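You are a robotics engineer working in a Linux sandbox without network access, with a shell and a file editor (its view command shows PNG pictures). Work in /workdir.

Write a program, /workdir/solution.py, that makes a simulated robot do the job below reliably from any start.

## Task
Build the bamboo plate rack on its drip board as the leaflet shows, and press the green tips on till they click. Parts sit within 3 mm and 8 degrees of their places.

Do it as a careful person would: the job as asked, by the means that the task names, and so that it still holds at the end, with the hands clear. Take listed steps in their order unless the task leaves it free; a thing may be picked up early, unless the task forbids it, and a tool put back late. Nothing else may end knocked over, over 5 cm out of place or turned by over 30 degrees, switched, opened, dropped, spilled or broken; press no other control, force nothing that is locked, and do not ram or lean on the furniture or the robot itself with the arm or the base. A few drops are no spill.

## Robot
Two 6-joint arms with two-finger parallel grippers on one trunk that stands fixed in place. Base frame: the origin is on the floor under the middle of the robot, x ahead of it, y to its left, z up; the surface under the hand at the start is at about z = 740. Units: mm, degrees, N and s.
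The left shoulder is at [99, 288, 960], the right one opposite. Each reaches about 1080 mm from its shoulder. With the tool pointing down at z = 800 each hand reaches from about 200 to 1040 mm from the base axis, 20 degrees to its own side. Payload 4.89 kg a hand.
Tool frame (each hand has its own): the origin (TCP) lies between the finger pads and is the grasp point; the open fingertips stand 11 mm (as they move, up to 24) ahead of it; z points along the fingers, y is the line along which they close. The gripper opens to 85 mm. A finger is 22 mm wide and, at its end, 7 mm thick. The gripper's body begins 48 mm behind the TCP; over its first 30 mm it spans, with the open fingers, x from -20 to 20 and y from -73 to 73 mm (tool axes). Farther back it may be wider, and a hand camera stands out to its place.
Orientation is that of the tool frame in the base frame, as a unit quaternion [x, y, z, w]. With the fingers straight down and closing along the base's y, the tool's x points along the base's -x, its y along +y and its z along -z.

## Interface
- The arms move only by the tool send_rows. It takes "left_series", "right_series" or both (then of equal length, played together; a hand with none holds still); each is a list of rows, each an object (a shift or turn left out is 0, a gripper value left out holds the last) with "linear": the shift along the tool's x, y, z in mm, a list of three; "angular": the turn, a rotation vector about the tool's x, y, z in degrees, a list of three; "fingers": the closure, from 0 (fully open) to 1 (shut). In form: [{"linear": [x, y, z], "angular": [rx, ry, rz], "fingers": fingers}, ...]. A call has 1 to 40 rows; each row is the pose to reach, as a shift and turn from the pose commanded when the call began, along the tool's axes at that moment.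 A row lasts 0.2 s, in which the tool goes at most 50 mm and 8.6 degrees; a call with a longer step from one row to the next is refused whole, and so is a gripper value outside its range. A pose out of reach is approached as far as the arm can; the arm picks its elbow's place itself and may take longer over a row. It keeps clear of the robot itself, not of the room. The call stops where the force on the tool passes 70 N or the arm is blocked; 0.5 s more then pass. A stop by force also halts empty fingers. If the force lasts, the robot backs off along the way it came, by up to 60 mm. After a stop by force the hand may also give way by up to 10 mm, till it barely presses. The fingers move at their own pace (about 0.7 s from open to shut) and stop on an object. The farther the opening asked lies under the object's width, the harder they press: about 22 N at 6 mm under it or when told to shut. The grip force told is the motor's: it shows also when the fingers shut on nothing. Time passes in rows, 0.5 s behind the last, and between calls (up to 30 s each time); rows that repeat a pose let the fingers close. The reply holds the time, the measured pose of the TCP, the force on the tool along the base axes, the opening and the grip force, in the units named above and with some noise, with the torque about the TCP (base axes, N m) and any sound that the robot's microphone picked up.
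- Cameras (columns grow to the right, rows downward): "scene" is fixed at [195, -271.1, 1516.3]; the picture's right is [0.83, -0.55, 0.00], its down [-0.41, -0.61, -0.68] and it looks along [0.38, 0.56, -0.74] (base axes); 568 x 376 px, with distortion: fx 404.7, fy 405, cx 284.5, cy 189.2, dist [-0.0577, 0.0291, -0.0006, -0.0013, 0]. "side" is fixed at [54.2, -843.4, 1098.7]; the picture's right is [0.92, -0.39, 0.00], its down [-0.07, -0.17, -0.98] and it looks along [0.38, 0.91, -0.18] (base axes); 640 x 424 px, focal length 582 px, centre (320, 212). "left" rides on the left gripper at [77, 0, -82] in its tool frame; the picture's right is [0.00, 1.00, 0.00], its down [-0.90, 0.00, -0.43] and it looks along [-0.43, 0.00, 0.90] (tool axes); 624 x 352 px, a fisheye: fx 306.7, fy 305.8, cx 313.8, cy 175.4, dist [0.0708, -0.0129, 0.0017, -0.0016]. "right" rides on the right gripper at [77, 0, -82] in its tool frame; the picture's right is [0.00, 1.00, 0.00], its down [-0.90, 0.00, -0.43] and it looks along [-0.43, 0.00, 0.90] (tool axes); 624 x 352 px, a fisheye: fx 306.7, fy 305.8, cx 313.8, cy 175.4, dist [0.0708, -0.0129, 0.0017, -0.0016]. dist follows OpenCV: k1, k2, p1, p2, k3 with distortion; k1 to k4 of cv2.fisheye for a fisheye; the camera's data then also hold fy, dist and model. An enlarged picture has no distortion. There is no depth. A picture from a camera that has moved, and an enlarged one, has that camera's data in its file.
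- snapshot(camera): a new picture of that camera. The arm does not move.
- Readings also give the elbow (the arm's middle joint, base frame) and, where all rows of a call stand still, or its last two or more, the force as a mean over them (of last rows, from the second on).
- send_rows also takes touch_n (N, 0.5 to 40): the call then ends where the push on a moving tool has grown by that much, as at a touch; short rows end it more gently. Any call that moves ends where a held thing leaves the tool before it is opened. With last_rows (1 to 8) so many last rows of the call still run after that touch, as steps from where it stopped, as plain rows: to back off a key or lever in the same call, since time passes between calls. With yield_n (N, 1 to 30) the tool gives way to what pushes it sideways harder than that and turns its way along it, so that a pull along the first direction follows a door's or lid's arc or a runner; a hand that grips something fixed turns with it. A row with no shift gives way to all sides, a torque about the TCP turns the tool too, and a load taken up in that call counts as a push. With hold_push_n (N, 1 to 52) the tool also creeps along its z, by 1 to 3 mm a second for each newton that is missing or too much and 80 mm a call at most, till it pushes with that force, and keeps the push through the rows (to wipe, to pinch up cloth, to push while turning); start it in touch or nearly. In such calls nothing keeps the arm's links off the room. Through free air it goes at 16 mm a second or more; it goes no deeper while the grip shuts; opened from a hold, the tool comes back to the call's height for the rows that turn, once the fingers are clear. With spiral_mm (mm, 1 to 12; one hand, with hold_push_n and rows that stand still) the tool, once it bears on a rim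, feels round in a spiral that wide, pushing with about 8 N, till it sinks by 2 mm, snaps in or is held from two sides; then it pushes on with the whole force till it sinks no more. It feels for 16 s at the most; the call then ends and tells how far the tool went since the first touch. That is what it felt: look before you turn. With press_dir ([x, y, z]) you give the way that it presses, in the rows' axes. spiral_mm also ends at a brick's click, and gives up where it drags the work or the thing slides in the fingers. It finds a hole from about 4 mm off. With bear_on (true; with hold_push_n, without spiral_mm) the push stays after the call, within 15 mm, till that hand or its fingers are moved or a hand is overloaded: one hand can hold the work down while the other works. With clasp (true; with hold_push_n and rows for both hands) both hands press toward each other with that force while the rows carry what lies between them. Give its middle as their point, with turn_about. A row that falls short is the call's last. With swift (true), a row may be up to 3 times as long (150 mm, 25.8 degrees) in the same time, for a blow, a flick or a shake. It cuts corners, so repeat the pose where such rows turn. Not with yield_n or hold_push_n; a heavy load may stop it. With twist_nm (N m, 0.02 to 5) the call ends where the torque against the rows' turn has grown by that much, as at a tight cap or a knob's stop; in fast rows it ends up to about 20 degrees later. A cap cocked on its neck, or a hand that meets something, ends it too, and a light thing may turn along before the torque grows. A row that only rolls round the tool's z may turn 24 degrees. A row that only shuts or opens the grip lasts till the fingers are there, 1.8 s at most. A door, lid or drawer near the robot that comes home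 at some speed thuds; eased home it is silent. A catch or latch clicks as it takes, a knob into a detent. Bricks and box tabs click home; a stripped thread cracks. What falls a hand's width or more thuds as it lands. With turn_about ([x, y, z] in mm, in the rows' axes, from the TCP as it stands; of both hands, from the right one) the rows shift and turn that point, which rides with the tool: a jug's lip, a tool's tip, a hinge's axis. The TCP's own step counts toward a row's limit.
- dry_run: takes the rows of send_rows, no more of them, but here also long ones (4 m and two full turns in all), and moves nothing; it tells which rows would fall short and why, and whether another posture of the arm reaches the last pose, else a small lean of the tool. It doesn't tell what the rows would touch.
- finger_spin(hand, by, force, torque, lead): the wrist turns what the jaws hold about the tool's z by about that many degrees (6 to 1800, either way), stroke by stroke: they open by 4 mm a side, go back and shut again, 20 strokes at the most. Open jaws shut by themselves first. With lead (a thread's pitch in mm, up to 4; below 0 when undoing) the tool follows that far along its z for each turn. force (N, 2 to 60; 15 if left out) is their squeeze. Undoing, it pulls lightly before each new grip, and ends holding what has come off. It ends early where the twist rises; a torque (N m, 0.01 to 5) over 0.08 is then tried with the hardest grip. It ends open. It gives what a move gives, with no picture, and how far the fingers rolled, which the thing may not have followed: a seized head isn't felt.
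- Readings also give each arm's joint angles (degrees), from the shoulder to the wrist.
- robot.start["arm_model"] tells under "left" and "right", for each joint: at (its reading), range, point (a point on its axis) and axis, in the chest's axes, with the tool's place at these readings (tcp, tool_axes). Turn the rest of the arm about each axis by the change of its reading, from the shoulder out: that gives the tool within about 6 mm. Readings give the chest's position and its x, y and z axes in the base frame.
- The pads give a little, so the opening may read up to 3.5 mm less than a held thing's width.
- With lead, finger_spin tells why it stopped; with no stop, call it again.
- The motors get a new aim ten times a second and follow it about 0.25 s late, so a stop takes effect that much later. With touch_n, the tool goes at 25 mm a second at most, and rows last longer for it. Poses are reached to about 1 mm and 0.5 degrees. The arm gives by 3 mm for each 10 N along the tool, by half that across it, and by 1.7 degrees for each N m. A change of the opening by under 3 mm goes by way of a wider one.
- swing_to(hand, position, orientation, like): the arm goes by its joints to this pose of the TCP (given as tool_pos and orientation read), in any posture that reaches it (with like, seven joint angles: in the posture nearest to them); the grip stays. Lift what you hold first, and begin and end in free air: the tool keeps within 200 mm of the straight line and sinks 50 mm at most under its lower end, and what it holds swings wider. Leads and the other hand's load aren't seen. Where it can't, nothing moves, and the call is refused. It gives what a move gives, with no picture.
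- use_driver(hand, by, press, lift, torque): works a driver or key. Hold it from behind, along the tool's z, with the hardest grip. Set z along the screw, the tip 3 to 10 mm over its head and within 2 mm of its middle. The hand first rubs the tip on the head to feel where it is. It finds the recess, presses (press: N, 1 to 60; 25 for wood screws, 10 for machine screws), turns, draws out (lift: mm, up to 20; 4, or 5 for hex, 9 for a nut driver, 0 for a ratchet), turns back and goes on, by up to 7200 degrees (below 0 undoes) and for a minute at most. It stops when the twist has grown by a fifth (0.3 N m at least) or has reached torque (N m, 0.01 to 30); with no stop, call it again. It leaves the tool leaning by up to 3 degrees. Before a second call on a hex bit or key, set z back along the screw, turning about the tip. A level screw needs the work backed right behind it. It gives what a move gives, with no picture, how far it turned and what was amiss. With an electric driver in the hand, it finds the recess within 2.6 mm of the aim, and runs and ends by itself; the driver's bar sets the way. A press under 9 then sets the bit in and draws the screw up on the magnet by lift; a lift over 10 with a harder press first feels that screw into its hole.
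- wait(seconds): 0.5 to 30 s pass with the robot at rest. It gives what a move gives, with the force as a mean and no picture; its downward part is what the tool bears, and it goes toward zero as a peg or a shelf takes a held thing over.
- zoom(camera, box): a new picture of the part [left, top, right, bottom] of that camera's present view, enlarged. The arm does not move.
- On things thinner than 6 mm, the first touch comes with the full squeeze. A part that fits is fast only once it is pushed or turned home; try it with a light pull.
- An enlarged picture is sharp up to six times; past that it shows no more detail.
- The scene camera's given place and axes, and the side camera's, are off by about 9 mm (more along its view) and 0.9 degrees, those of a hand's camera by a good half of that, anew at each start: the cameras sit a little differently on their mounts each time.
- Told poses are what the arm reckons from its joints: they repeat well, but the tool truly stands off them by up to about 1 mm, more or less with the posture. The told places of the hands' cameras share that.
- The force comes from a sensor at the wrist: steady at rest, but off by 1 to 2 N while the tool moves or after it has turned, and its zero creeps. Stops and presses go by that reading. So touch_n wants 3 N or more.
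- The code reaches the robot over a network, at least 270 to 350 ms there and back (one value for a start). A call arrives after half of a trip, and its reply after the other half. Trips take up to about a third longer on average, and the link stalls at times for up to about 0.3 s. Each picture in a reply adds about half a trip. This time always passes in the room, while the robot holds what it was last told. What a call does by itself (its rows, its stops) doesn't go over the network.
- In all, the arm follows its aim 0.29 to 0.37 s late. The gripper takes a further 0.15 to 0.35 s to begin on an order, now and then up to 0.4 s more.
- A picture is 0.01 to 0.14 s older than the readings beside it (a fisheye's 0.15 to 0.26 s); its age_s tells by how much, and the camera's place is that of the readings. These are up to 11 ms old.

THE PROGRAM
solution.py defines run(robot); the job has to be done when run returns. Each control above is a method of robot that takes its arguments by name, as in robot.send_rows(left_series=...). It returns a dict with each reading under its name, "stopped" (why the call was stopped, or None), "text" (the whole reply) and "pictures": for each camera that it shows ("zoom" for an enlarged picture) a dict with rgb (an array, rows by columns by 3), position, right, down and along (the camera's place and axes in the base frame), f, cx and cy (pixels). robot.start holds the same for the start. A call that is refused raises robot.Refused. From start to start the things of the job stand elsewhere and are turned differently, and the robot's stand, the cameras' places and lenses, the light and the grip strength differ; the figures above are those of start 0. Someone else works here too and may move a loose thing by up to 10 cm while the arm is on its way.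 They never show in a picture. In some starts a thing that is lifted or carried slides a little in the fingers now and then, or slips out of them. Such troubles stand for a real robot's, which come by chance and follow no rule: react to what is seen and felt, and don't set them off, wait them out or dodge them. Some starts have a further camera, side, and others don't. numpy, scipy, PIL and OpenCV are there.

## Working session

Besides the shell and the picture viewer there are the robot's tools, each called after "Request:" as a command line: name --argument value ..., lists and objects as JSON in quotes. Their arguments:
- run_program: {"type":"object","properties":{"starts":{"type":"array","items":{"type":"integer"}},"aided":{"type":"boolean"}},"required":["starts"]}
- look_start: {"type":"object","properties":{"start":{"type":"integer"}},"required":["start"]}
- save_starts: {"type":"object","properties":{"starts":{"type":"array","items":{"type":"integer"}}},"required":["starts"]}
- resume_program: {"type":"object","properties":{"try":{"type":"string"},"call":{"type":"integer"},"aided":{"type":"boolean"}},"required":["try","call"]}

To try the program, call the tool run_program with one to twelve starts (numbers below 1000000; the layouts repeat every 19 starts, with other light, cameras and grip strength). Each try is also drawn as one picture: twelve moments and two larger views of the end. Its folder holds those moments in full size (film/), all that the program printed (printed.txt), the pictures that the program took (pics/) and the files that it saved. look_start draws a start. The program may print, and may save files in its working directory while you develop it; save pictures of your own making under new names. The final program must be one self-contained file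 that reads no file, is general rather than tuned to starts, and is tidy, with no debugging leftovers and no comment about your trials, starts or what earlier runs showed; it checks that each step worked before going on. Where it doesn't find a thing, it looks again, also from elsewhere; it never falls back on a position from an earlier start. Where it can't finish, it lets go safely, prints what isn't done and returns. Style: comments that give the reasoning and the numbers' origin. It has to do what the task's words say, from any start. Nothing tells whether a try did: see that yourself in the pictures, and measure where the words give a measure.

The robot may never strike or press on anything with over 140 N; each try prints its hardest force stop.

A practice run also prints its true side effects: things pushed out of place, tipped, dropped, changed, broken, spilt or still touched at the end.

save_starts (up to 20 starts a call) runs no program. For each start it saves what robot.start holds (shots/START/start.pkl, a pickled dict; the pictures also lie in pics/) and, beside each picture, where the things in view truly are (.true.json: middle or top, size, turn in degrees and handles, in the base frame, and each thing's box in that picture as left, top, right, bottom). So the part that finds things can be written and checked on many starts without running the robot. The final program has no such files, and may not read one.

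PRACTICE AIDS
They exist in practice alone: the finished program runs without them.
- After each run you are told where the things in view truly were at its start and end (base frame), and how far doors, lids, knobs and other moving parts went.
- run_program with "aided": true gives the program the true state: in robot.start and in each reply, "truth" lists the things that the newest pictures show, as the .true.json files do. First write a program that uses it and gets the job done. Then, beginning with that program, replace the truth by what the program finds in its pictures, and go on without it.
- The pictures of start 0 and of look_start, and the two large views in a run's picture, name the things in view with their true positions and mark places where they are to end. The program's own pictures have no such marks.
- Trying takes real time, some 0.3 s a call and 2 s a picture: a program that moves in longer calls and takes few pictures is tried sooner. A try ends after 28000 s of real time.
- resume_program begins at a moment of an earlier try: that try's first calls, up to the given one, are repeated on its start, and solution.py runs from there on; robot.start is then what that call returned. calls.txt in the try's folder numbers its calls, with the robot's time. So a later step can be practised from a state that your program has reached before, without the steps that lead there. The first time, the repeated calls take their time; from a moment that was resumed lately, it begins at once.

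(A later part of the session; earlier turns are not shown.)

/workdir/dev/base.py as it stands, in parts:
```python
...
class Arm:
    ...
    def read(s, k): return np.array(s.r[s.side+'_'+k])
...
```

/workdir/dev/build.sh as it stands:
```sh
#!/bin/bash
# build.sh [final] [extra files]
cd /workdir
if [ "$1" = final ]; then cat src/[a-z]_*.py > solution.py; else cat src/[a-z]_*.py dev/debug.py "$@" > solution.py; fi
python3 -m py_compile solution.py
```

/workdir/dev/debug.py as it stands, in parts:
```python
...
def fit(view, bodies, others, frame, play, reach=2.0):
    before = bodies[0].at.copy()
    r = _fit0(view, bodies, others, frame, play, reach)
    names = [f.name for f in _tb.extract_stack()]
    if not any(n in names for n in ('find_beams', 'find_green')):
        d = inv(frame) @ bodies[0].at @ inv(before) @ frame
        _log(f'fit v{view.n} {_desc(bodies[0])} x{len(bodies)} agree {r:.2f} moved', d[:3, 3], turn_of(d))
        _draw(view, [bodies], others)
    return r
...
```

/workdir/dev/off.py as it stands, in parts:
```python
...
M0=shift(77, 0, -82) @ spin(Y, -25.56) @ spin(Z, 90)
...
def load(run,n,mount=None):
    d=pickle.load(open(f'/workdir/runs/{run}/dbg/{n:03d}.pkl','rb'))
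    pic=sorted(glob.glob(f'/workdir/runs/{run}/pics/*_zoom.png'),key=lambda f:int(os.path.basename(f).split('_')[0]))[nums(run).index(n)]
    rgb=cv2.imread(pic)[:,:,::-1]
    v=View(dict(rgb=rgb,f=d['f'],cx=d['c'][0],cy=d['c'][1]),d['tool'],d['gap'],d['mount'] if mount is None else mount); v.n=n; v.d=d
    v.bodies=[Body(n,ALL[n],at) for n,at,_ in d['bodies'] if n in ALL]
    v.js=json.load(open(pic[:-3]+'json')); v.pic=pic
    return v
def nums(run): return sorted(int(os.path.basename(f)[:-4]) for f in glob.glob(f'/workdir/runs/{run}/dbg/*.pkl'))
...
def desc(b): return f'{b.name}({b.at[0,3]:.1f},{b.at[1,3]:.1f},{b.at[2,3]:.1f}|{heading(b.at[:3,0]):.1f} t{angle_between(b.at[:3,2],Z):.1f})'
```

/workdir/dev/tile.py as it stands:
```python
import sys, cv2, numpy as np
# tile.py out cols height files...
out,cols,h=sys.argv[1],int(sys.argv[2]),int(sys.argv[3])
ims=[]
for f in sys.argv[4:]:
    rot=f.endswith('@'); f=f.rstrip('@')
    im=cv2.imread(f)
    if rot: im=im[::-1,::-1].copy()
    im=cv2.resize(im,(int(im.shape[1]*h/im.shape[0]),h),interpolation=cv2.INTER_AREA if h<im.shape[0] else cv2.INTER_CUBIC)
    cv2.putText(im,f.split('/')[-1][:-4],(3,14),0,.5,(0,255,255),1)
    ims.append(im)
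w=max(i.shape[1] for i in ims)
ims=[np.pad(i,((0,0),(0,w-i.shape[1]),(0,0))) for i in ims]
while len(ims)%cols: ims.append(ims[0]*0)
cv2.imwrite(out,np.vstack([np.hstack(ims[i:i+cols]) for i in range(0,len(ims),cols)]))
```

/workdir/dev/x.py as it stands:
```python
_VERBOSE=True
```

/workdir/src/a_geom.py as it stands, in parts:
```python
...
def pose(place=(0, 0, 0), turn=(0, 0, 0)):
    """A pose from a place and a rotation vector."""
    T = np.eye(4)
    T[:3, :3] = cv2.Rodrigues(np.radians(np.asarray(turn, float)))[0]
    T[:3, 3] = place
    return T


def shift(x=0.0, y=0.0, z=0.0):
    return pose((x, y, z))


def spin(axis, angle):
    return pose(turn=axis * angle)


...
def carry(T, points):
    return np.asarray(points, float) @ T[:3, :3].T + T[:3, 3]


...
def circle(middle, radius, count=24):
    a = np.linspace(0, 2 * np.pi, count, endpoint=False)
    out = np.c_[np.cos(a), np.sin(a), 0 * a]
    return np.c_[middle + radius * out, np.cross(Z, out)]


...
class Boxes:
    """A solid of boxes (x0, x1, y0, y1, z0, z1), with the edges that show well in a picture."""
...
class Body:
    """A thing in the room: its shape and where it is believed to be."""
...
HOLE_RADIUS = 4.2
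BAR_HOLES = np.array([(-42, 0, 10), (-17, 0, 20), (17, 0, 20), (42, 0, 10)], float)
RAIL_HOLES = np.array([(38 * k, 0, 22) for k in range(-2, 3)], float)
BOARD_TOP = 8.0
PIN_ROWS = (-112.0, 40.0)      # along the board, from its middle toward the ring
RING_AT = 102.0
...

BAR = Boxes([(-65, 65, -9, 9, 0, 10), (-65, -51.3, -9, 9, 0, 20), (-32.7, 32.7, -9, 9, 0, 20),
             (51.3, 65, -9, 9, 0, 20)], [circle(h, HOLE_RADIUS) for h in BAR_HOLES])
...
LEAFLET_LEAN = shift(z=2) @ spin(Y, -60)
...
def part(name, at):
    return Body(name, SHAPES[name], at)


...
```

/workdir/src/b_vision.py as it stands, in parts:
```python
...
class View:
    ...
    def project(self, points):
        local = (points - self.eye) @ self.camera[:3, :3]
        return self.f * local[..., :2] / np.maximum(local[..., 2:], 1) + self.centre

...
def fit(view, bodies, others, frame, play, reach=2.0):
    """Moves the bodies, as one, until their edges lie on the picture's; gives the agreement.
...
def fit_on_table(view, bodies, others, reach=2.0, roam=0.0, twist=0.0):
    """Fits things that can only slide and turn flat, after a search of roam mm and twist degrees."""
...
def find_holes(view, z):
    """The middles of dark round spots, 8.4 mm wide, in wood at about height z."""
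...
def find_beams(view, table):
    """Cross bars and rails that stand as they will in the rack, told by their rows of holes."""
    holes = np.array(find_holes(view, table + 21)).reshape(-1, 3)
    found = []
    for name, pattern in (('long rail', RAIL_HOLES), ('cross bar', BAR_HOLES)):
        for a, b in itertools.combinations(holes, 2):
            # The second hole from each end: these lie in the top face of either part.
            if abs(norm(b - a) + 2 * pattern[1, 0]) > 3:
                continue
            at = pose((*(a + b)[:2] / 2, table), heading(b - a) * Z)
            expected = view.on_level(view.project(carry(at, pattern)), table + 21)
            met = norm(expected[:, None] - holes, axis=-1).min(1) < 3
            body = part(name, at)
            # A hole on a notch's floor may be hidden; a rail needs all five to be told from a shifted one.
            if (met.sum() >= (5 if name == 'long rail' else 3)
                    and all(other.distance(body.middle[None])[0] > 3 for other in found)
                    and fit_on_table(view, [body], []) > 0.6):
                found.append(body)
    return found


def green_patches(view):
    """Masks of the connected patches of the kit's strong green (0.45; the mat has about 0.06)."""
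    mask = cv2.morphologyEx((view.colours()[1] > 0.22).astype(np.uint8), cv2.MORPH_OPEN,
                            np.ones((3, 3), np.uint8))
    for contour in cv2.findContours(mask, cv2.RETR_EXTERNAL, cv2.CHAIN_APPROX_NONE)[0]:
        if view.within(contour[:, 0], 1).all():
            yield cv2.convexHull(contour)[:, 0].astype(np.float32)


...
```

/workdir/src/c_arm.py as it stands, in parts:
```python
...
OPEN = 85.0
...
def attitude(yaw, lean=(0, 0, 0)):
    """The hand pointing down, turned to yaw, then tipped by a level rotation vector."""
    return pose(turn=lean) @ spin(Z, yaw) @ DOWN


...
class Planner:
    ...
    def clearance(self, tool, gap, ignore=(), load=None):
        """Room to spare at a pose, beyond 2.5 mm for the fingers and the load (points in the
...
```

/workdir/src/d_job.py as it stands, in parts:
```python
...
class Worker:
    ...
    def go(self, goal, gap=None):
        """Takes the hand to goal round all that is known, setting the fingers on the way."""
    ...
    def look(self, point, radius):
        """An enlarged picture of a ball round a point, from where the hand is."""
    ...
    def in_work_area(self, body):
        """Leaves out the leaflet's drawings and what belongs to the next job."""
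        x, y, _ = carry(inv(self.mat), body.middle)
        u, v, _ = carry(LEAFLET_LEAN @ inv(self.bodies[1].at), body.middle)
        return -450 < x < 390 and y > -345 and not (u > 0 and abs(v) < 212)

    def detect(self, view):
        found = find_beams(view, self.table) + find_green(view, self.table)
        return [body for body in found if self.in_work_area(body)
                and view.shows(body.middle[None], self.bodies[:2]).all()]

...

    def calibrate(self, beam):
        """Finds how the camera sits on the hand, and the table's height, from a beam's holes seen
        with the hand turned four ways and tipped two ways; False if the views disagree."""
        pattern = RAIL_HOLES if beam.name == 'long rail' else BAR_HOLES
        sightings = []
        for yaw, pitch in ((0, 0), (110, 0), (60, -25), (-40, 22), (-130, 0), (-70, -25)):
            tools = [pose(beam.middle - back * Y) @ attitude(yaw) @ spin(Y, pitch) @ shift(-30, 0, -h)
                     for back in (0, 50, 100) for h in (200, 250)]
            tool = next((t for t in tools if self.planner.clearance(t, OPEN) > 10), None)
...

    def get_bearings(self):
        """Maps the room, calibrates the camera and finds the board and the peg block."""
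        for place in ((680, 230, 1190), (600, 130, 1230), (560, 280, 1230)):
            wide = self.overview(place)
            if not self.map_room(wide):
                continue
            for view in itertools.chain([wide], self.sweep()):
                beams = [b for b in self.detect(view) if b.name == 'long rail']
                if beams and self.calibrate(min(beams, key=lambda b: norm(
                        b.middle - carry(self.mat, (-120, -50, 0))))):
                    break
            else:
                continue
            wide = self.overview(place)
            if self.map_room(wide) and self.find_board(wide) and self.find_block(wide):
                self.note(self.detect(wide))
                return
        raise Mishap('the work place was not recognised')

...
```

```bash
cd /workdir && cat > dev/tr2.py <<'E'
import json,glob
for s in range(19):
    seen={}
    for f in glob.glob(f'shots/{s}/pics/*.true.json'):
        for t in json.load(open(f))['things']:
            seen[(t['name'],tuple(t['centre']))]=t
    out=f'{s:2d} '
    for k in sorted(seen):
        t=seen[k]
        if 'peg' not in t['name']: out+=f"{t['name'].split()[1]}({t['centre'][0]:.0f},{t['centre'][1]:.0f}"+(f"|{t['yaw']:.0f}) " if 'pot' not in t['name'] else ') ')
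    for n in ('short peg','tall peg'):
        L=[t['centre'] for k,t in sorted(seen.items()) if t['name']==n]
        out+=f"{n[0]}{len(L)}({sum(c[0] for c in L)/len(L):.0f},{sum(c[1] for c in L)/len(L):.0f}) "
    print(out)
E
python3 dev/tr2.py
```

```text
 0 bar(544,523|0) bar(644,606|-13) board(689,334|-105) rail(439,288|-170) rail(440,99|-145) pot(431,478) s6(609,124) t4(719,120) 
 1 bar(407,407|171) bar(760,463|105) board(743,240|-87) rail(602,208|-93) rail(711,-68|172) pot(517,341) s6(630,14) t4(740,10) 
 2 bar(430,476|15) bar(729,438|150) board(698,232|-90) rail(575,230|-80) rail(814,150|-86) pot(607,442) s6(634,22) t4(744,14) 
 3 bar(733,476|160) bar(779,309|85) board(660,252|-93) rail(388,183|142) rail(537,239|-84) pot(486,405) s6(598,56) t4(708,56) 
 4 bar(804,510|-5) bar(974,576|177) board(777,325|-88) rail(521,332|22) rail(543,477|-5) pot(604,568) s6(723,133) t4(833,133) 
 5 bar(485,440|-54) bar(747,483|143) board(687,262|-94) rail(436,-32|81) rail(544,247|-90) pot(465,258) s6(613,60) t4(723,60) 
 6 bar(707,437|7) bar(915,499|143) board(713,264|-89) rail(477,372|101) rail(559,306|-90) pot(618,524) s6(675,50) t4(782,26) 
 7 bar(632,434|-82) bar(771,472|-10) board(747,278|-91) rail(447,357|125) rail(515,210|-17) pot(761,577) s6(703,61) t4(813,70) 
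 8 bar(448,519|159) bar(705,487|-173) board(670,280|-90) rail(421,283|-47) rail(533,340|-98) pot(450,431) s6(646,79) t4(756,76) 
 9 bar(580,466|-83) bar(695,472|-48) board(713,246|-93) rail(426,436|74) rail(557,282|-99) pot(400,175) s6(579,35) t4(686,10) 
10 bar(649,386|-90) bar(786,459|172) board(754,209|-90) rail(495,153|-105) rail(557,271|-89) pot(462,316) s6(708,-13) t4(816,-34) 
11 bar(490,437|165) bar(699,415|-2) board(707,244|-88) rail(414,208|75) rail(490,356|9) pot(612,483) s6(598,-25) t4(707,-6) 
12 bar(644,615|168) bar(792,259|-84) board(661,366|88) rail(372,468|100) rail(529,385|-103) pot(468,602) s6(621,115) t4(731,115) 
13 bar(561,551|23) bar(778,488|-46) board(770,278|-88) rail(512,360|75) rail(605,289|-110) pot(610,469) s6(620,66) t4(730,65) 
14 bar(742,451|9) bar(746,526|-180) board(695,274|-91) rail(436,172|-177) rail(477,377|16) pot(529,484) s6(636,68) t4(745,74) 
15 bar(468,478|5) bar(745,521|171) board(681,238|-96) rail(466,345|116) rail(544,248|-90) pot(370,198) s6(632,18) t4(739,-9) 
16 bar(743,388|-2) bar(753,451|-16) board(752,210|-88) rail(477,269|42) rail(632,228|-90) pot(596,402) s6(705,-1) t4(815,-4) 
17 bar(522,482|25) bar(681,481|-151) board(701,211|-93) rail(492,322|-95) rail(560,203|-103) pot(377,182) s6(601,7) t4(711,2) 
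18 bar(661,411|23) bar(786,463|88) board(680,212|-87) rail(386,261|35) rail(538,253|-74) pot(496,419) s6(652,13) t4(762,11) 
```

View /workdir/dev/m0.png

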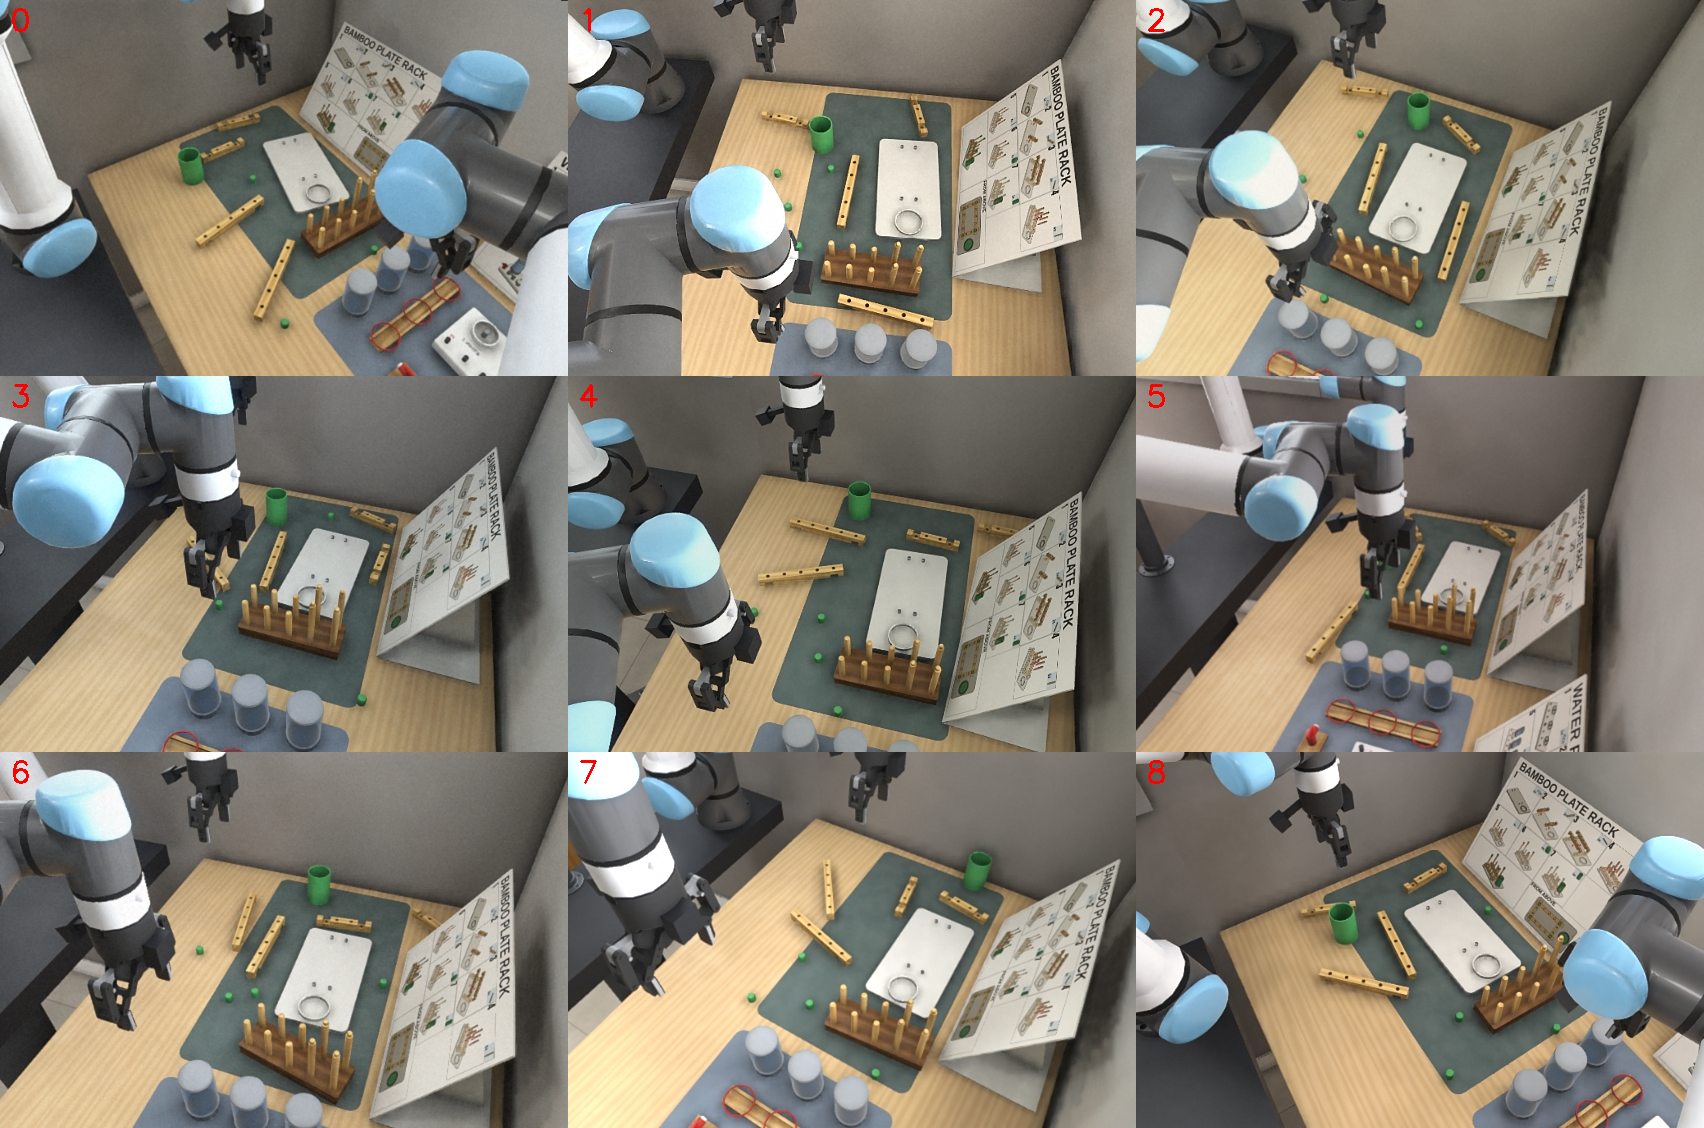

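```bash
cd /workdir && python3 - <<'E'
s=open('src/b_vision.py').read()
s=s.replace("""    for name, pattern in (('long rail', RAIL_HOLES), ('cross bar', BAR_HOLES)):
""","""    for name, pattern in HOLES.items():
""")
s=s.replace("""def green_patches(view):""","""def hole_pixels(view, beam):
    \"\"\"Where the middle of each hole of a beam shows, measured singly; nan for a hidden one.\"\"\"
    pixels = []
    for middle in HOLES[beam.name]:
        hole = Body('hole', HOLE, beam.at @ pose(middle))
        clear = fit(view, [hole], [], hole.at, (2, 2, 0, 0, 0, 0), 1.5) > 0.7
        pixels.append(view.project(hole.at[:3, 3]) if clear else (np.nan, np.nan))
    return np.array(pixels)


def green_patches(view):""")
open('src/b_vision.py','w').write(s)
s=open('src/a_geom.py').read()
s=s.replace("""BOARD_TOP = 8.0
""","""HOLES = {'long rail': RAIL_HOLES, 'cross bar': BAR_HOLES}
BOARD_TOP = 8.0
""").replace("""BAR = Boxes([(-65""","""HOLE = Boxes([(-5, 5, -5, 5, -1, 0)], [circle(0 * Z, HOLE_RADIUS)])
BAR = Boxes([(-65""")
open('src/a_geom.py','w').write(s)
s=open('src/d_job.py').read()
a=s.index("    def calibrate(self, beam):"); b=s.index("    def get_bearings")
s=s[:a]+'''    def calibrate(self, first, target):
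        """Finds how the camera sits on the hand, and the table's height, from the beams' holes:
        seen from near and far, with the hand turned and tipped, they must stay in their places."""
        views = [first]
        for yaw, pitch, aside, height in ((100, 0, 0, 130), (50, -22, 70, 240), (0, 0, 0, 100),
                                          (-30, 22, -80, 220), (-80, -22, 0, 140), (-130, 0, 70, 220)):
            tools = [pose(target - back * Y) @ attitude(yaw) @ spin(Y, pitch) @ shift(0, aside, -height - up)
                     for back in (0, 50, 100) for up in (0, 50, 100)]
            # Nothing on the table is known yet; the tallest part stands 132 mm high.
            tools = [tool for tool in tools if tool[2, 3] > self.table + 170
                     and self.planner.clearance(tool, OPEN) > 10]
            if tools:
                self.go(tools[0], OPEN)
                views.append(self.look(target, 125))
        beams, sightings = [], []
        for view in views:
            for seen in self.detect(view):
                if seen.name in HOLES:
                    same = [k for k, beam in enumerate(beams)
                            if beam.name == seen.name and norm(beam.middle - seen.middle) < 30]
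                    if not same:
                        beams.append(seen)
                    k = same[0] if same else len(beams) - 1
                    order = 1 if seen.at[:3, 0] @ beams[k].at[:3, 0] > 0 else -1
                    sightings.append((view, k, hole_pixels(view, seen)[::order]))
        if len({view for view, _, _ in sightings}) < 5:
            return False

        def misses(v):
            self.mount[:] = self.nominal @ pose(v[:3], v[3:6])
            holes = [carry(beam.at @ pose((x, y, v[6]), turn * Z), HOLES[beam.name])
                     for beam, (x, y, turn) in zip(beams, v[7:].reshape(-1, 3))]
            # The last terms hold the camera and the table near their told places, in case the
            # views leave them open: 5 mm, 0.5 degrees and 2 mm count like 0.3 px.
            return np.nan_to_num(np.concatenate(
                [(view.project(holes[k]) - pixels).ravel() for view, k, pixels in sightings]
                + [0.06 * v[:3], 0.6 * v[3:6], 0.15 * v[6:7]]))

        solution = least_squares(misses, np.zeros(7 + 3 * len(beams))).x
        if misses(solution).std() > 0.8:
            self.mount[:] = self.nominal
            return False
        self.table += solution[6]
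        return True

'''+s[b:]
s=s.replace("""                if beams and self.calibrate(min(beams, key=lambda b: norm(
                        b.middle - carry(self.mat, (-120, -50, 0))))):""","""                if beams and self.calibrate(view, min(beams, key=lambda b: norm(
                        b.middle - carry(self.mat, (-120, -50, 0)))).middle):""")
s=s.replace("""        u, v, _ = carry(LEAFLET_LEAN @ inv(self.bodies[1].at), body.middle)""","""        u, v, _ = carry(LEAFLET_LEAN @ inv(self.bodies[1].at), body.middle)""")
open('src/d_job.py','w').write(s)
E
dev/build.sh dev/x.py && echo ok
```

```text
ok
```

Request:
run_program --starts '[9]' --aided true

```text
start 9: the program ran to its end; ended at 445 s after 244 calls; force stops 0; side effects: none; picture: runs/008_start9/film.png
truly, at the start (base frame, mm): drip board middle [713.0, 246.0, 750.0], turned -93.0 degrees; cross bar middle [695.0, 472.0, 750.0], turned -48.0 degrees; long rail middle [426.0, 436.0, 751.0], turned 74.0 degrees; cross bar middle [580.0, 466.0, 750.0], turned -83.0 degrees; long rail middle [557.0, 282.0, 751.0], turned -99.0 degrees; short peg middle [541.0, 66.0, 790.0], turned -103.0 degrees; short peg middle [531.0, 23.0, 790.0], turned -103.0 degrees; short peg middle [584.0, 56.0, 790.0], turned -103.0 degrees; short peg middle [574.0, 14.0, 790.0], turned -103.0 degrees; short peg middle [626.0, 47.0, 790.0], turned -103.0 degrees; short peg middle [617.0, 4.0, 790.0], turned -103.0 degrees; tall peg middle [669.0, 37.0, 808.0], turned -103.0 degrees; tall peg middle [659.0, -6.0, 808.0], turned -103.0 degrees; tall peg middle [712.0, 27.0, 808.0], turned -103.0 degrees; tall peg middle [702.0, -16.0, 808.0], turned -103.0 degrees; spoon pot middle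 [400.0, 175.0, 783.0], turned 165.0 degrees
truly, at the end (base frame, mm): drip board middle [713.0, 246.0, 750.0], turned -93.0 degrees; cross bar middle [695.0, 472.0, 750.0], turned -48.0 degrees; long rail middle [426.0, 436.0, 751.0], turned 74.0 degrees; cross bar middle [580.0, 466.0, 750.0], turned -83.0 degrees; long rail middle [557.0, 282.0, 751.0], turned -99.0 degrees; short peg middle [541.0, 66.0, 790.0], turned -103.0 degrees; short peg middle [531.0, 23.0, 790.0], turned -103.0 degrees; short peg middle [584.0, 56.0, 790.0], turned -103.0 degrees; short peg middle [574.0, 14.0, 790.0], turned -103.0 degrees; short peg middle [626.0, 47.0, 790.0], turned -103.0 degrees; short peg middle [617.0, 4.0, 790.0], turned -103.0 degrees; tall peg middle [669.0, 37.0, 808.0], turned -103.0 degrees; tall peg middle [659.0, -6.0, 808.0], turned -103.0 degrees; tall peg middle [712.0, 27.0, 808.0], turned -103.0 degrees; tall peg middle [702.0, -16.0, 808.0], turned -103.0 degrees; spoon pot middle [400.0, 175.0, 783.0], turned 165.0 degrees
Traceback (most recent call last):
  File "solution.py", line 1279, in run
    try: _run0(_Robot(robot))
         ~~~~~^^^^^^^^^^^^^^^
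  File "solution.py", line 1205, in run
    builder.get_bearings()
    ~~~~~~~~~~~~~~~~~~~~^^
  File "solution.py", line 982, in get_bearings
    raise Mishap('the work place was not recognised')
<run_path>.Mishap: the work place was not recognised
 real 501s cpu 28s
```

```bash
cd /workdir && grep -v '  \. c[0-9]' runs/008_start9/log.txt | grep -v 'hole(' | head -30; python3 dev/tile.py dev/t.png 4 400 $(ls runs/008_start9/pics/*_zoom.png | head -8)
```

```text
  . fit v4 mat(624.9,227.2,740.0|-0.2 t0.0) x1 agree 0.91 moved [ 4.81 -0.1   0.  ] [ 0.    0.   -0.19]
  . fit v4 leaflet(822.1,229.0,742.0|-0.2 t60.0) x1 agree 0.78 moved [-1.3   1.83  0.  ] [-0.   -0.    0.02]
  . room True ('wall', np.float64(323.0))
  . calib False [ 0. -0.  0.] [0. 0. 0.] table 740.0
  . calib False [ 0. -0.  0.] [0. 0. 0.] table 740.0
  . calib False [ 0. -0.  0.] [0. 0. 0.] table 740.0
  . fit v85 mat(624.4,226.7,740.0|-0.2 t0.0) x1 agree 0.84 moved [2.8  1.88 0.  ] [ 0.   0.  -0.2]
  . fit v85 leaflet(821.5,228.3,742.0|-0.1 t60.0) x1 agree 0.77 moved [-0.88  0.91  0.  ] [-0.   -0.    0.05]
  . room True ('wall', np.float64(323.0))
  . calib False [ 0. -0.  0.] [0. 0. 0.] table 740.0
  . calib False [ 0. -0.  0.] [0. 0. 0.] table 740.0
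  . calib False [ 0. -0.  0.] [0. 0. 0.] table 740.0
  . fit v166 mat(623.9,226.5,740.0|-0.2 t0.0) x1 agree 0.89 moved [3.96 2.74 0.  ] [ 0.    0.   -0.18]
  . fit v166 leaflet(820.4,222.7,742.0|-0.2 t60.0) x1 agree 0.87 moved [ 0.23 -0.59 -0.  ] [-0.   -0.   -0.01]
  . room True ('wall', np.float64(323.0))
  . calib False [ 0. -0.  0.] [0. 0. 0.] table 740.0
  . calib False [ 0. -0.  0.] [0. 0. 0.] table 740.0
  . calib False [ 0. -0.  0.] [0. 0. 0.] table 740.0
Traceback (most recent call last):
  File "solution.py", line 1279, in run
    try: _run0(_Robot(robot))
         ~~~~~^^^^^^^^^^^^^^^
  File "solution.py", line 1205, in run
    builder.get_bearings()
    ~~~~~~~~~~~~~~~~~~~~^^
  File "solution.py", line 982, in get_bearings
    raise Mishap('the work place was not recognised')
<run_path>.Mishap: the work place was not recognised
```

View /workdir/dev/t.png

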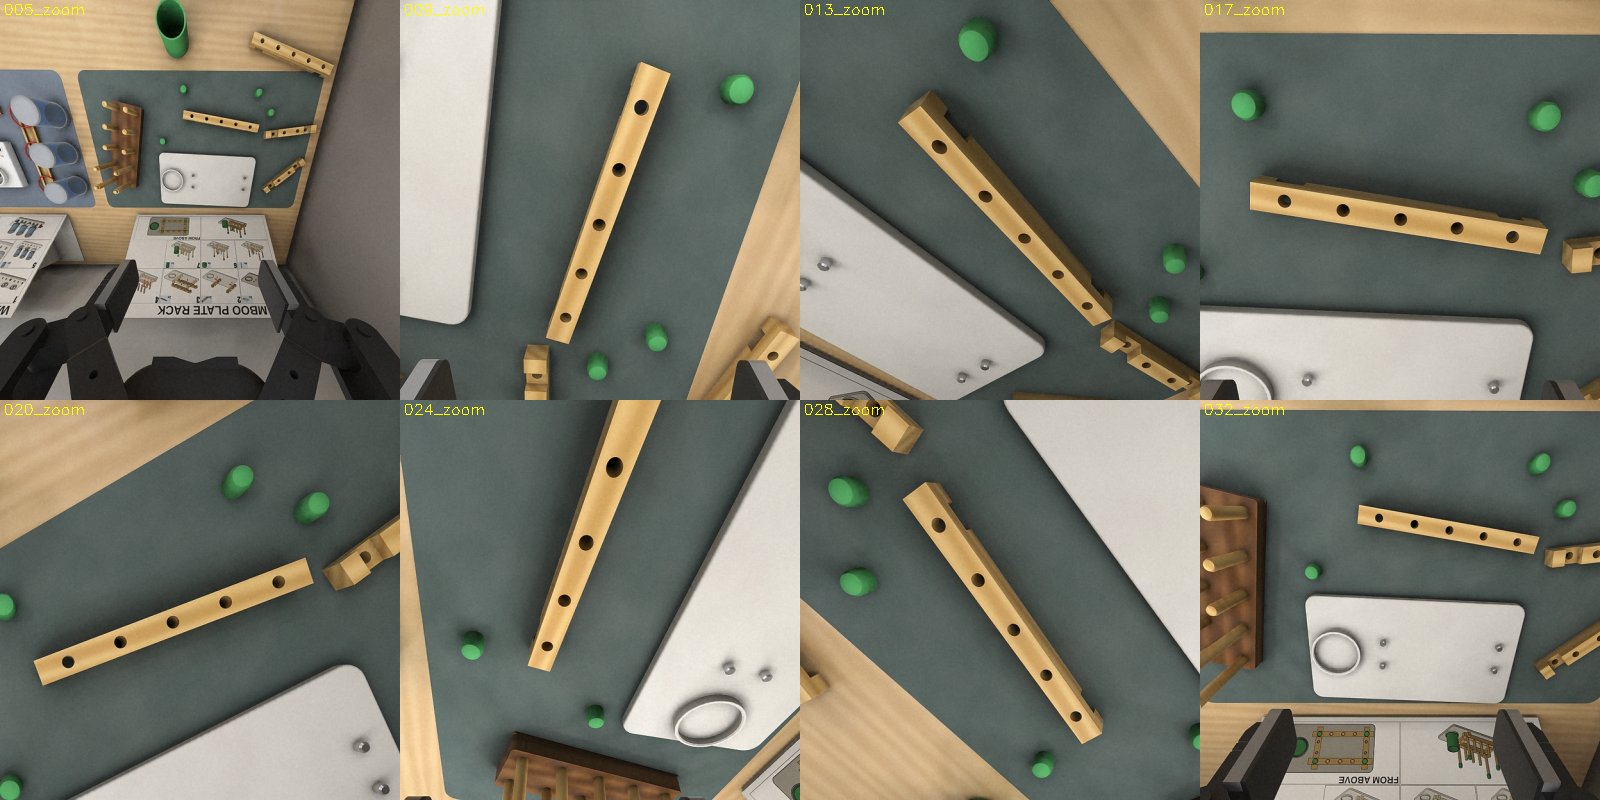

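```bash
cd /workdir && cat > dev/t3.py <<'E'
exec(open('dev/off.py').read())
run=sys.argv[1]; M=M0.copy()
for n in nums(run)[:8]:
    v=load(run,n,M); H=np.array(find_holes(v,761))
    B=find_beams(v,740)
    print(n,v.tool[:3,3].round(),len(H),[desc(b) for b in B], np.sort(norm(H[:,None]-H,axis=-1),1)[:,1][:6])
E
python3 dev/t3.py 008_start9; python3 dev/t2.py 008_start9 | head -2
```

```text
4 [ 680.  230. 1190.] 21 ['long rail(558.3,279.0,740.0|-99.1 t0.0)', 'long rail(428.4,433.4,740.0|-106.5 t0.0)', 'cross bar(581.1,461.4,740.0|96.8 t0.0)', 'cross bar(696.0,466.2,740.0|131.9 t0.0)'] [344.82  28.91  19.28  37.56  37.56  37.69]
7 [558. 279. 931.] 7 [] [ 59.15 161.98  37.5   37.5   37.53  37.53]
10 [447. 255. 973.] 7 [] [33.33 33.33 37.63 37.63 37.71 37.73]
13 [558. 279. 951.] 7 [] [11.01 11.01 37.62 37.51 37.51 37.6 ]
16 [589. 169. 955.] 6 [] [37.54 37.52 37.49 37.49 37.55 59.88]
19 [546. 249. 927.] 6 [] [176.07  37.75  37.69  37.69  37.92 139.12]
22 [612. 234. 971.] 7 [] [ 37.56 141.18  37.56  37.59  37.63  37.7 ]
25 [ 620.  228. 1010.] 9 ['long rail(559.3,278.9,740.0|-99.1 t0.0)'] [27.   27.   30.17 30.17 37.74 37.72]
tool [ 3.13 -5.41 -3.81 -0.44  0.18 -0.2  -1.65] 0.19256049258170058 [0.12 0.18 0.22 0.01 0.01 0.01 0.24]
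['long rail(555.2,283.0,738.3|-99.0 t0.0)', 'long rail(424.4,437.1,738.3|-106.3 t0.0)', 'cross bar(577.6,466.5,738.3|96.8 t0.0)', 'cross bar(693.0,472.2,738.3|132.3 t0.0)']
```

```bash
cd /workdir && python3 - <<'E'
s=open('src/b_vision.py').read()
s=s.replace("""                    and fit_on_table(view, [body], []) > 0.6):
                found.append(body)
    return found


def hole""","""                    and fit(view, [part(name, at)], [], at, (5, 5, 5, 0, 1, 3)) > 0.6):
                fit_on_table(view, [body], [])
                found.append(body)
    return found


def hole""")
open('src/b_vision.py','w').write(s)
s=open('src/d_job.py').read()
s=s.replace("shift(0, aside, -height - up)","shift(20, aside, -height - up)")
open('src/d_job.py','w').write(s)
s=open('dev/debug.py').read()
s=s.replace("('find_beams', 'find_green')","('find_beams', 'find_green', 'hole_pixels')")
open('dev/debug.py','w').write(s)
E
python3 dev/t3.py 008_start9; python3 dev/t2.py 008_start9 | head -12;  dev/build.sh dev/x.py
```

```text
4 [ 680.  230. 1190.] 21 ['long rail(558.3,279.0,740.0|-99.1 t0.0)', 'long rail(428.4,433.4,740.0|-106.5 t0.0)', 'cross bar(581.1,461.4,740.0|96.8 t0.0)', 'cross bar(696.0,466.2,740.0|131.9 t0.0)'] [344.82  28.91  19.28  37.56  37.56  37.69]
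7 [558. 279. 931.] 7 ['long rail(558.7,285.4,740.0|-99.2 t0.0)'] [ 59.15 161.98  37.5   37.5   37.53  37.53]
10 [447. 255. 973.] 7 ['long rail(559.4,282.7,740.0|-99.1 t0.0)'] [33.33 33.33 37.63 37.63 37.71 37.73]
13 [558. 279. 951.] 7 ['long rail(558.6,279.4,740.0|-99.1 t0.0)'] [11.01 11.01 37.62 37.51 37.51 37.6 ]
16 [589. 169. 955.] 6 ['long rail(556.6,277.6,740.0|80.9 t0.0)'] [37.54 37.52 37.49 37.49 37.55 59.88]
19 [546. 249. 927.] 6 [] [176.07  37.75  37.69  37.69  37.92 139.12]
22 [612. 234. 971.] 7 ['long rail(552.7,281.9,740.0|81.0 t0.0)'] [ 37.56 141.18  37.56  37.59  37.63  37.7 ]
25 [ 620.  228. 1010.] 9 ['long rail(559.3,278.9,740.0|-99.1 t0.0)'] [27.   27.   30.17 30.17 37.74 37.72]
tool [ 2.7  -3.81 -4.71 -0.39  0.1  -0.19 -0.18] 0.35361940159215954 [0.07 0.07 0.07 0.01 0.01 0.01 0.07]
['long rail(556.0,282.4,739.8|-98.9 t0.0)', 'long rail(425.1,436.1,739.8|-106.3 t0.0)', 'cross bar(578.5,465.8,739.8|96.8 t0.0)', 'cross bar(694.1,471.3,739.8|132.3 t0.0)']
4 [ 680.  230. 1190.] 0 [[-0.16, -0.57], [-0.07, 0.08], [-0.4, -0.48], [-0.41, -0.34]]
7 [558. 279. 931.] 100 [[0.17, -0.17]]
10 [447. 255. 973.] 50 [[-0.15, -0.09]]
13 [558. 279. 951.] 0 [[-0.07, -0.03]]
16 [589. 169. 955.] -30 [[0.08, 0.19]]
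22 [612. 234. 971.] -130 [[-0.15, -0.05]]
25 [ 620.  228. 1010.] 0 [[0.08, -0.26]]
28 [559. 279. 931.] 100 [[-0.07, -0.04]]
31 [448. 255. 973.] 50 [[0.05, 0.18], [0.36, 0.53]]
34 [559. 279. 950.] 0 [[0.2, -0.06]]
```

Request:
run_program --starts '[9]' --aided true

```text
start 9: the program ran to its end; ended at 98 s after 47 calls; force stops 0; side effects: none; picture: runs/009_start9/film.png
truly, at the start (base frame, mm): drip board middle [713.0, 246.0, 750.0], turned -93.0 degrees; cross bar middle [695.0, 472.0, 750.0], turned -48.0 degrees; long rail middle [426.0, 436.0, 751.0], turned 74.0 degrees; cross bar middle [580.0, 466.0, 750.0], turned -83.0 degrees; long rail middle [557.0, 282.0, 751.0], turned -99.0 degrees; short peg middle [541.0, 66.0, 790.0], turned -103.0 degrees; short peg middle [531.0, 23.0, 790.0], turned -103.0 degrees; short peg middle [584.0, 56.0, 790.0], turned -103.0 degrees; short peg middle [574.0, 14.0, 790.0], turned -103.0 degrees; short peg middle [626.0, 47.0, 790.0], turned -103.0 degrees; short peg middle [617.0, 4.0, 790.0], turned -103.0 degrees; tall peg middle [669.0, 37.0, 808.0], turned -103.0 degrees; tall peg middle [659.0, -6.0, 808.0], turned -103.0 degrees; tall peg middle [712.0, 27.0, 808.0], turned -103.0 degrees; tall peg middle [702.0, -16.0, 808.0], turned -103.0 degrees; spoon pot middle [400.0, 175.0, 783.0], turned 165.0 degrees
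truly, at the end (base frame, mm): drip board middle [713.0, 246.0, 750.0], turned -93.0 degrees; cross bar middle [695.0, 472.0, 750.0], turned -48.0 degrees; long rail middle [426.0, 436.0, 751.0], turned 74.0 degrees; cross bar middle [621.0, 420.0, 756.0], turned -55.0 degrees; long rail middle [557.0, 282.0, 751.0], turned -99.0 degrees; short peg middle [541.0, 66.0, 790.0], turned -103.0 degrees; short peg middle [531.0, 23.0, 790.0], turned -103.0 degrees; short peg middle [584.0, 56.0, 790.0], turned -103.0 degrees; short peg middle [574.0, 14.0, 790.0], turned -103.0 degrees; short peg middle [626.0, 47.0, 790.0], turned -103.0 degrees; short peg middle [617.0, 4.0, 790.0], turned -103.0 degrees; tall peg middle [669.0, 37.0, 808.0], turned -103.0 degrees; tall peg middle [659.0, -6.0, 808.0], turned -103.0 degrees; tall peg middle [712.0, 27.0, 808.0], turned -103.0 degrees; tall peg middle [702.0, -16.0, 808.0], turned -103.0 degrees; spoon pot middle [400.0, 175.0, 783.0], turned 165.0 degrees
                              ^^^^^^^^^^^^^^^^^^^^^^^^^^^^^^^^^^^^^^^^^^^^^^^^^^^^^^^^
  File "solution.py", line 1249, in f
    r = f0(self, *a, **k)
  File "solution.py", line 1180, in install
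    return self.set_in(seat, put)
           ~~~~~~~~~~~^^^^^^^^^^^
  File "solution.py", line 1149, in set_in
    self.go(over @ inv(self.in_hand))
    ~~~~~~~^^^^^^^^^^^^^^^^^^^^^^^^^^
  File "solution.py", line 804, in go
    raise Mishap(stop or 'the hand fell short of its goal')
<run_path>.Mishap: stopped in row 12 (left hand): the held thing left the tool; the commanded pose is now the measured one
 real 123s cpu 15s
```

```bash
cd /workdir && grep -n 'calib\|survey\|board\|block' runs/009_start9/log.txt; sed -n '/== cross/,/Traceback/p' runs/009_start9/log.txt; ls runs/009_start9/film
```

```text
10:  . calib True [ 3.28 -3.82 -3.73] [-0.33 -0.01  0.01] table 738.74
16:  . fit v25 board(711.6,246.7,738.7|87.2 t0.0) x1 agree 0.70 moved [1.32 1.12 0.  ] [0.   0.   0.18]
18:  . fit v28 block(620.5,25.6,738.7|166.8 t0.0) x11 agree 0.51 moved [0.04 0.12 0.  ] [ 0.    0.   -0.39]
19:  . fit v28 block(620.7,25.5,738.7|-13.2 t0.0) x11 agree 0.75 moved [0.12 0.08 0.  ] [0.   0.   0.36]
23:  . survey [] ['long rail(555.7,281.6,738.7|-99.1 t0.0)', 'long rail(425.9,436.2,738.7|-106.6 t0.0)', 'cross bar(578.8,464.8,738.7|96.5 t0.0)', 'cross bar(693.7,470.2,738.7|131.8 t0.0)', 'tip(600.9,126.3,738.7|0.0 t0.0)', 'tip(534.2,407.5,738.7|0.0 t0.0)', 'tip(487.5,187.6,738.7|0.0 t0.0)', 'tip(493.0,371.2,738.7|0.0 t0.0)', 'spoon pot(399.9,175.6,738.7|0.0 t0.0)']
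== cross bar call 37 t=77.4
  . c38 t82.3 n15  p [580.3, 419.7, 842.9] F [2.3, -6.0, -3.4] gap 85.1 
  . fit v40 cross bar(579.1,465.8,738.7|-83.4 t0.0) x1 agree 1.00 moved [ 0.3  -0.17  0.  ] [0.   0.   0.08]
  . c41 t86.8 n4  p [579.8, 455.6, 816.8] F [2.3, -5.9, -4.4] gap 39.6 
  . c42 t88.1 n2  p [579.9, 455.8, 791.4] F [2.4, -5.2, -3.7] gap 39.6 
  . c43 t89.2 n1  p [579.9, 455.8, 791.4] F [2.9, -5.6, -4.0] gap 39.6 
  . c44 t91.1 n5 {'touch_n': 6} p [580.1, 455.7, 767.8] F [-0.3, 0.2, 0.1] gap 39.6 
  . c45 t93.0 n1  p [580.0, 455.7, 767.7] F [-0.6, 0.4, 0.2] gap 18.0 
  . c46 t94.5 n3  p [580.3, 455.7, 802.5] F [-0.7, -0.3, -0.9] gap 18.0 
  . c47 t97.9 n21  p [652.7, 383.4, 825.4] F [-1.6, 1.9, 1.9] gap 0.0 stopped in row 12 (left hand): the held thing left the tool; the commanded pose is now the measured one
Traceback (most recent call last):
00_0s.png
01_6s.png
02_19s.png
03_24s.png
04_34s.png
05_49s.png
06_57s.png
07_73s.png
08_78s.png
09_84s.png
10_95s.png
11_98s.png
```

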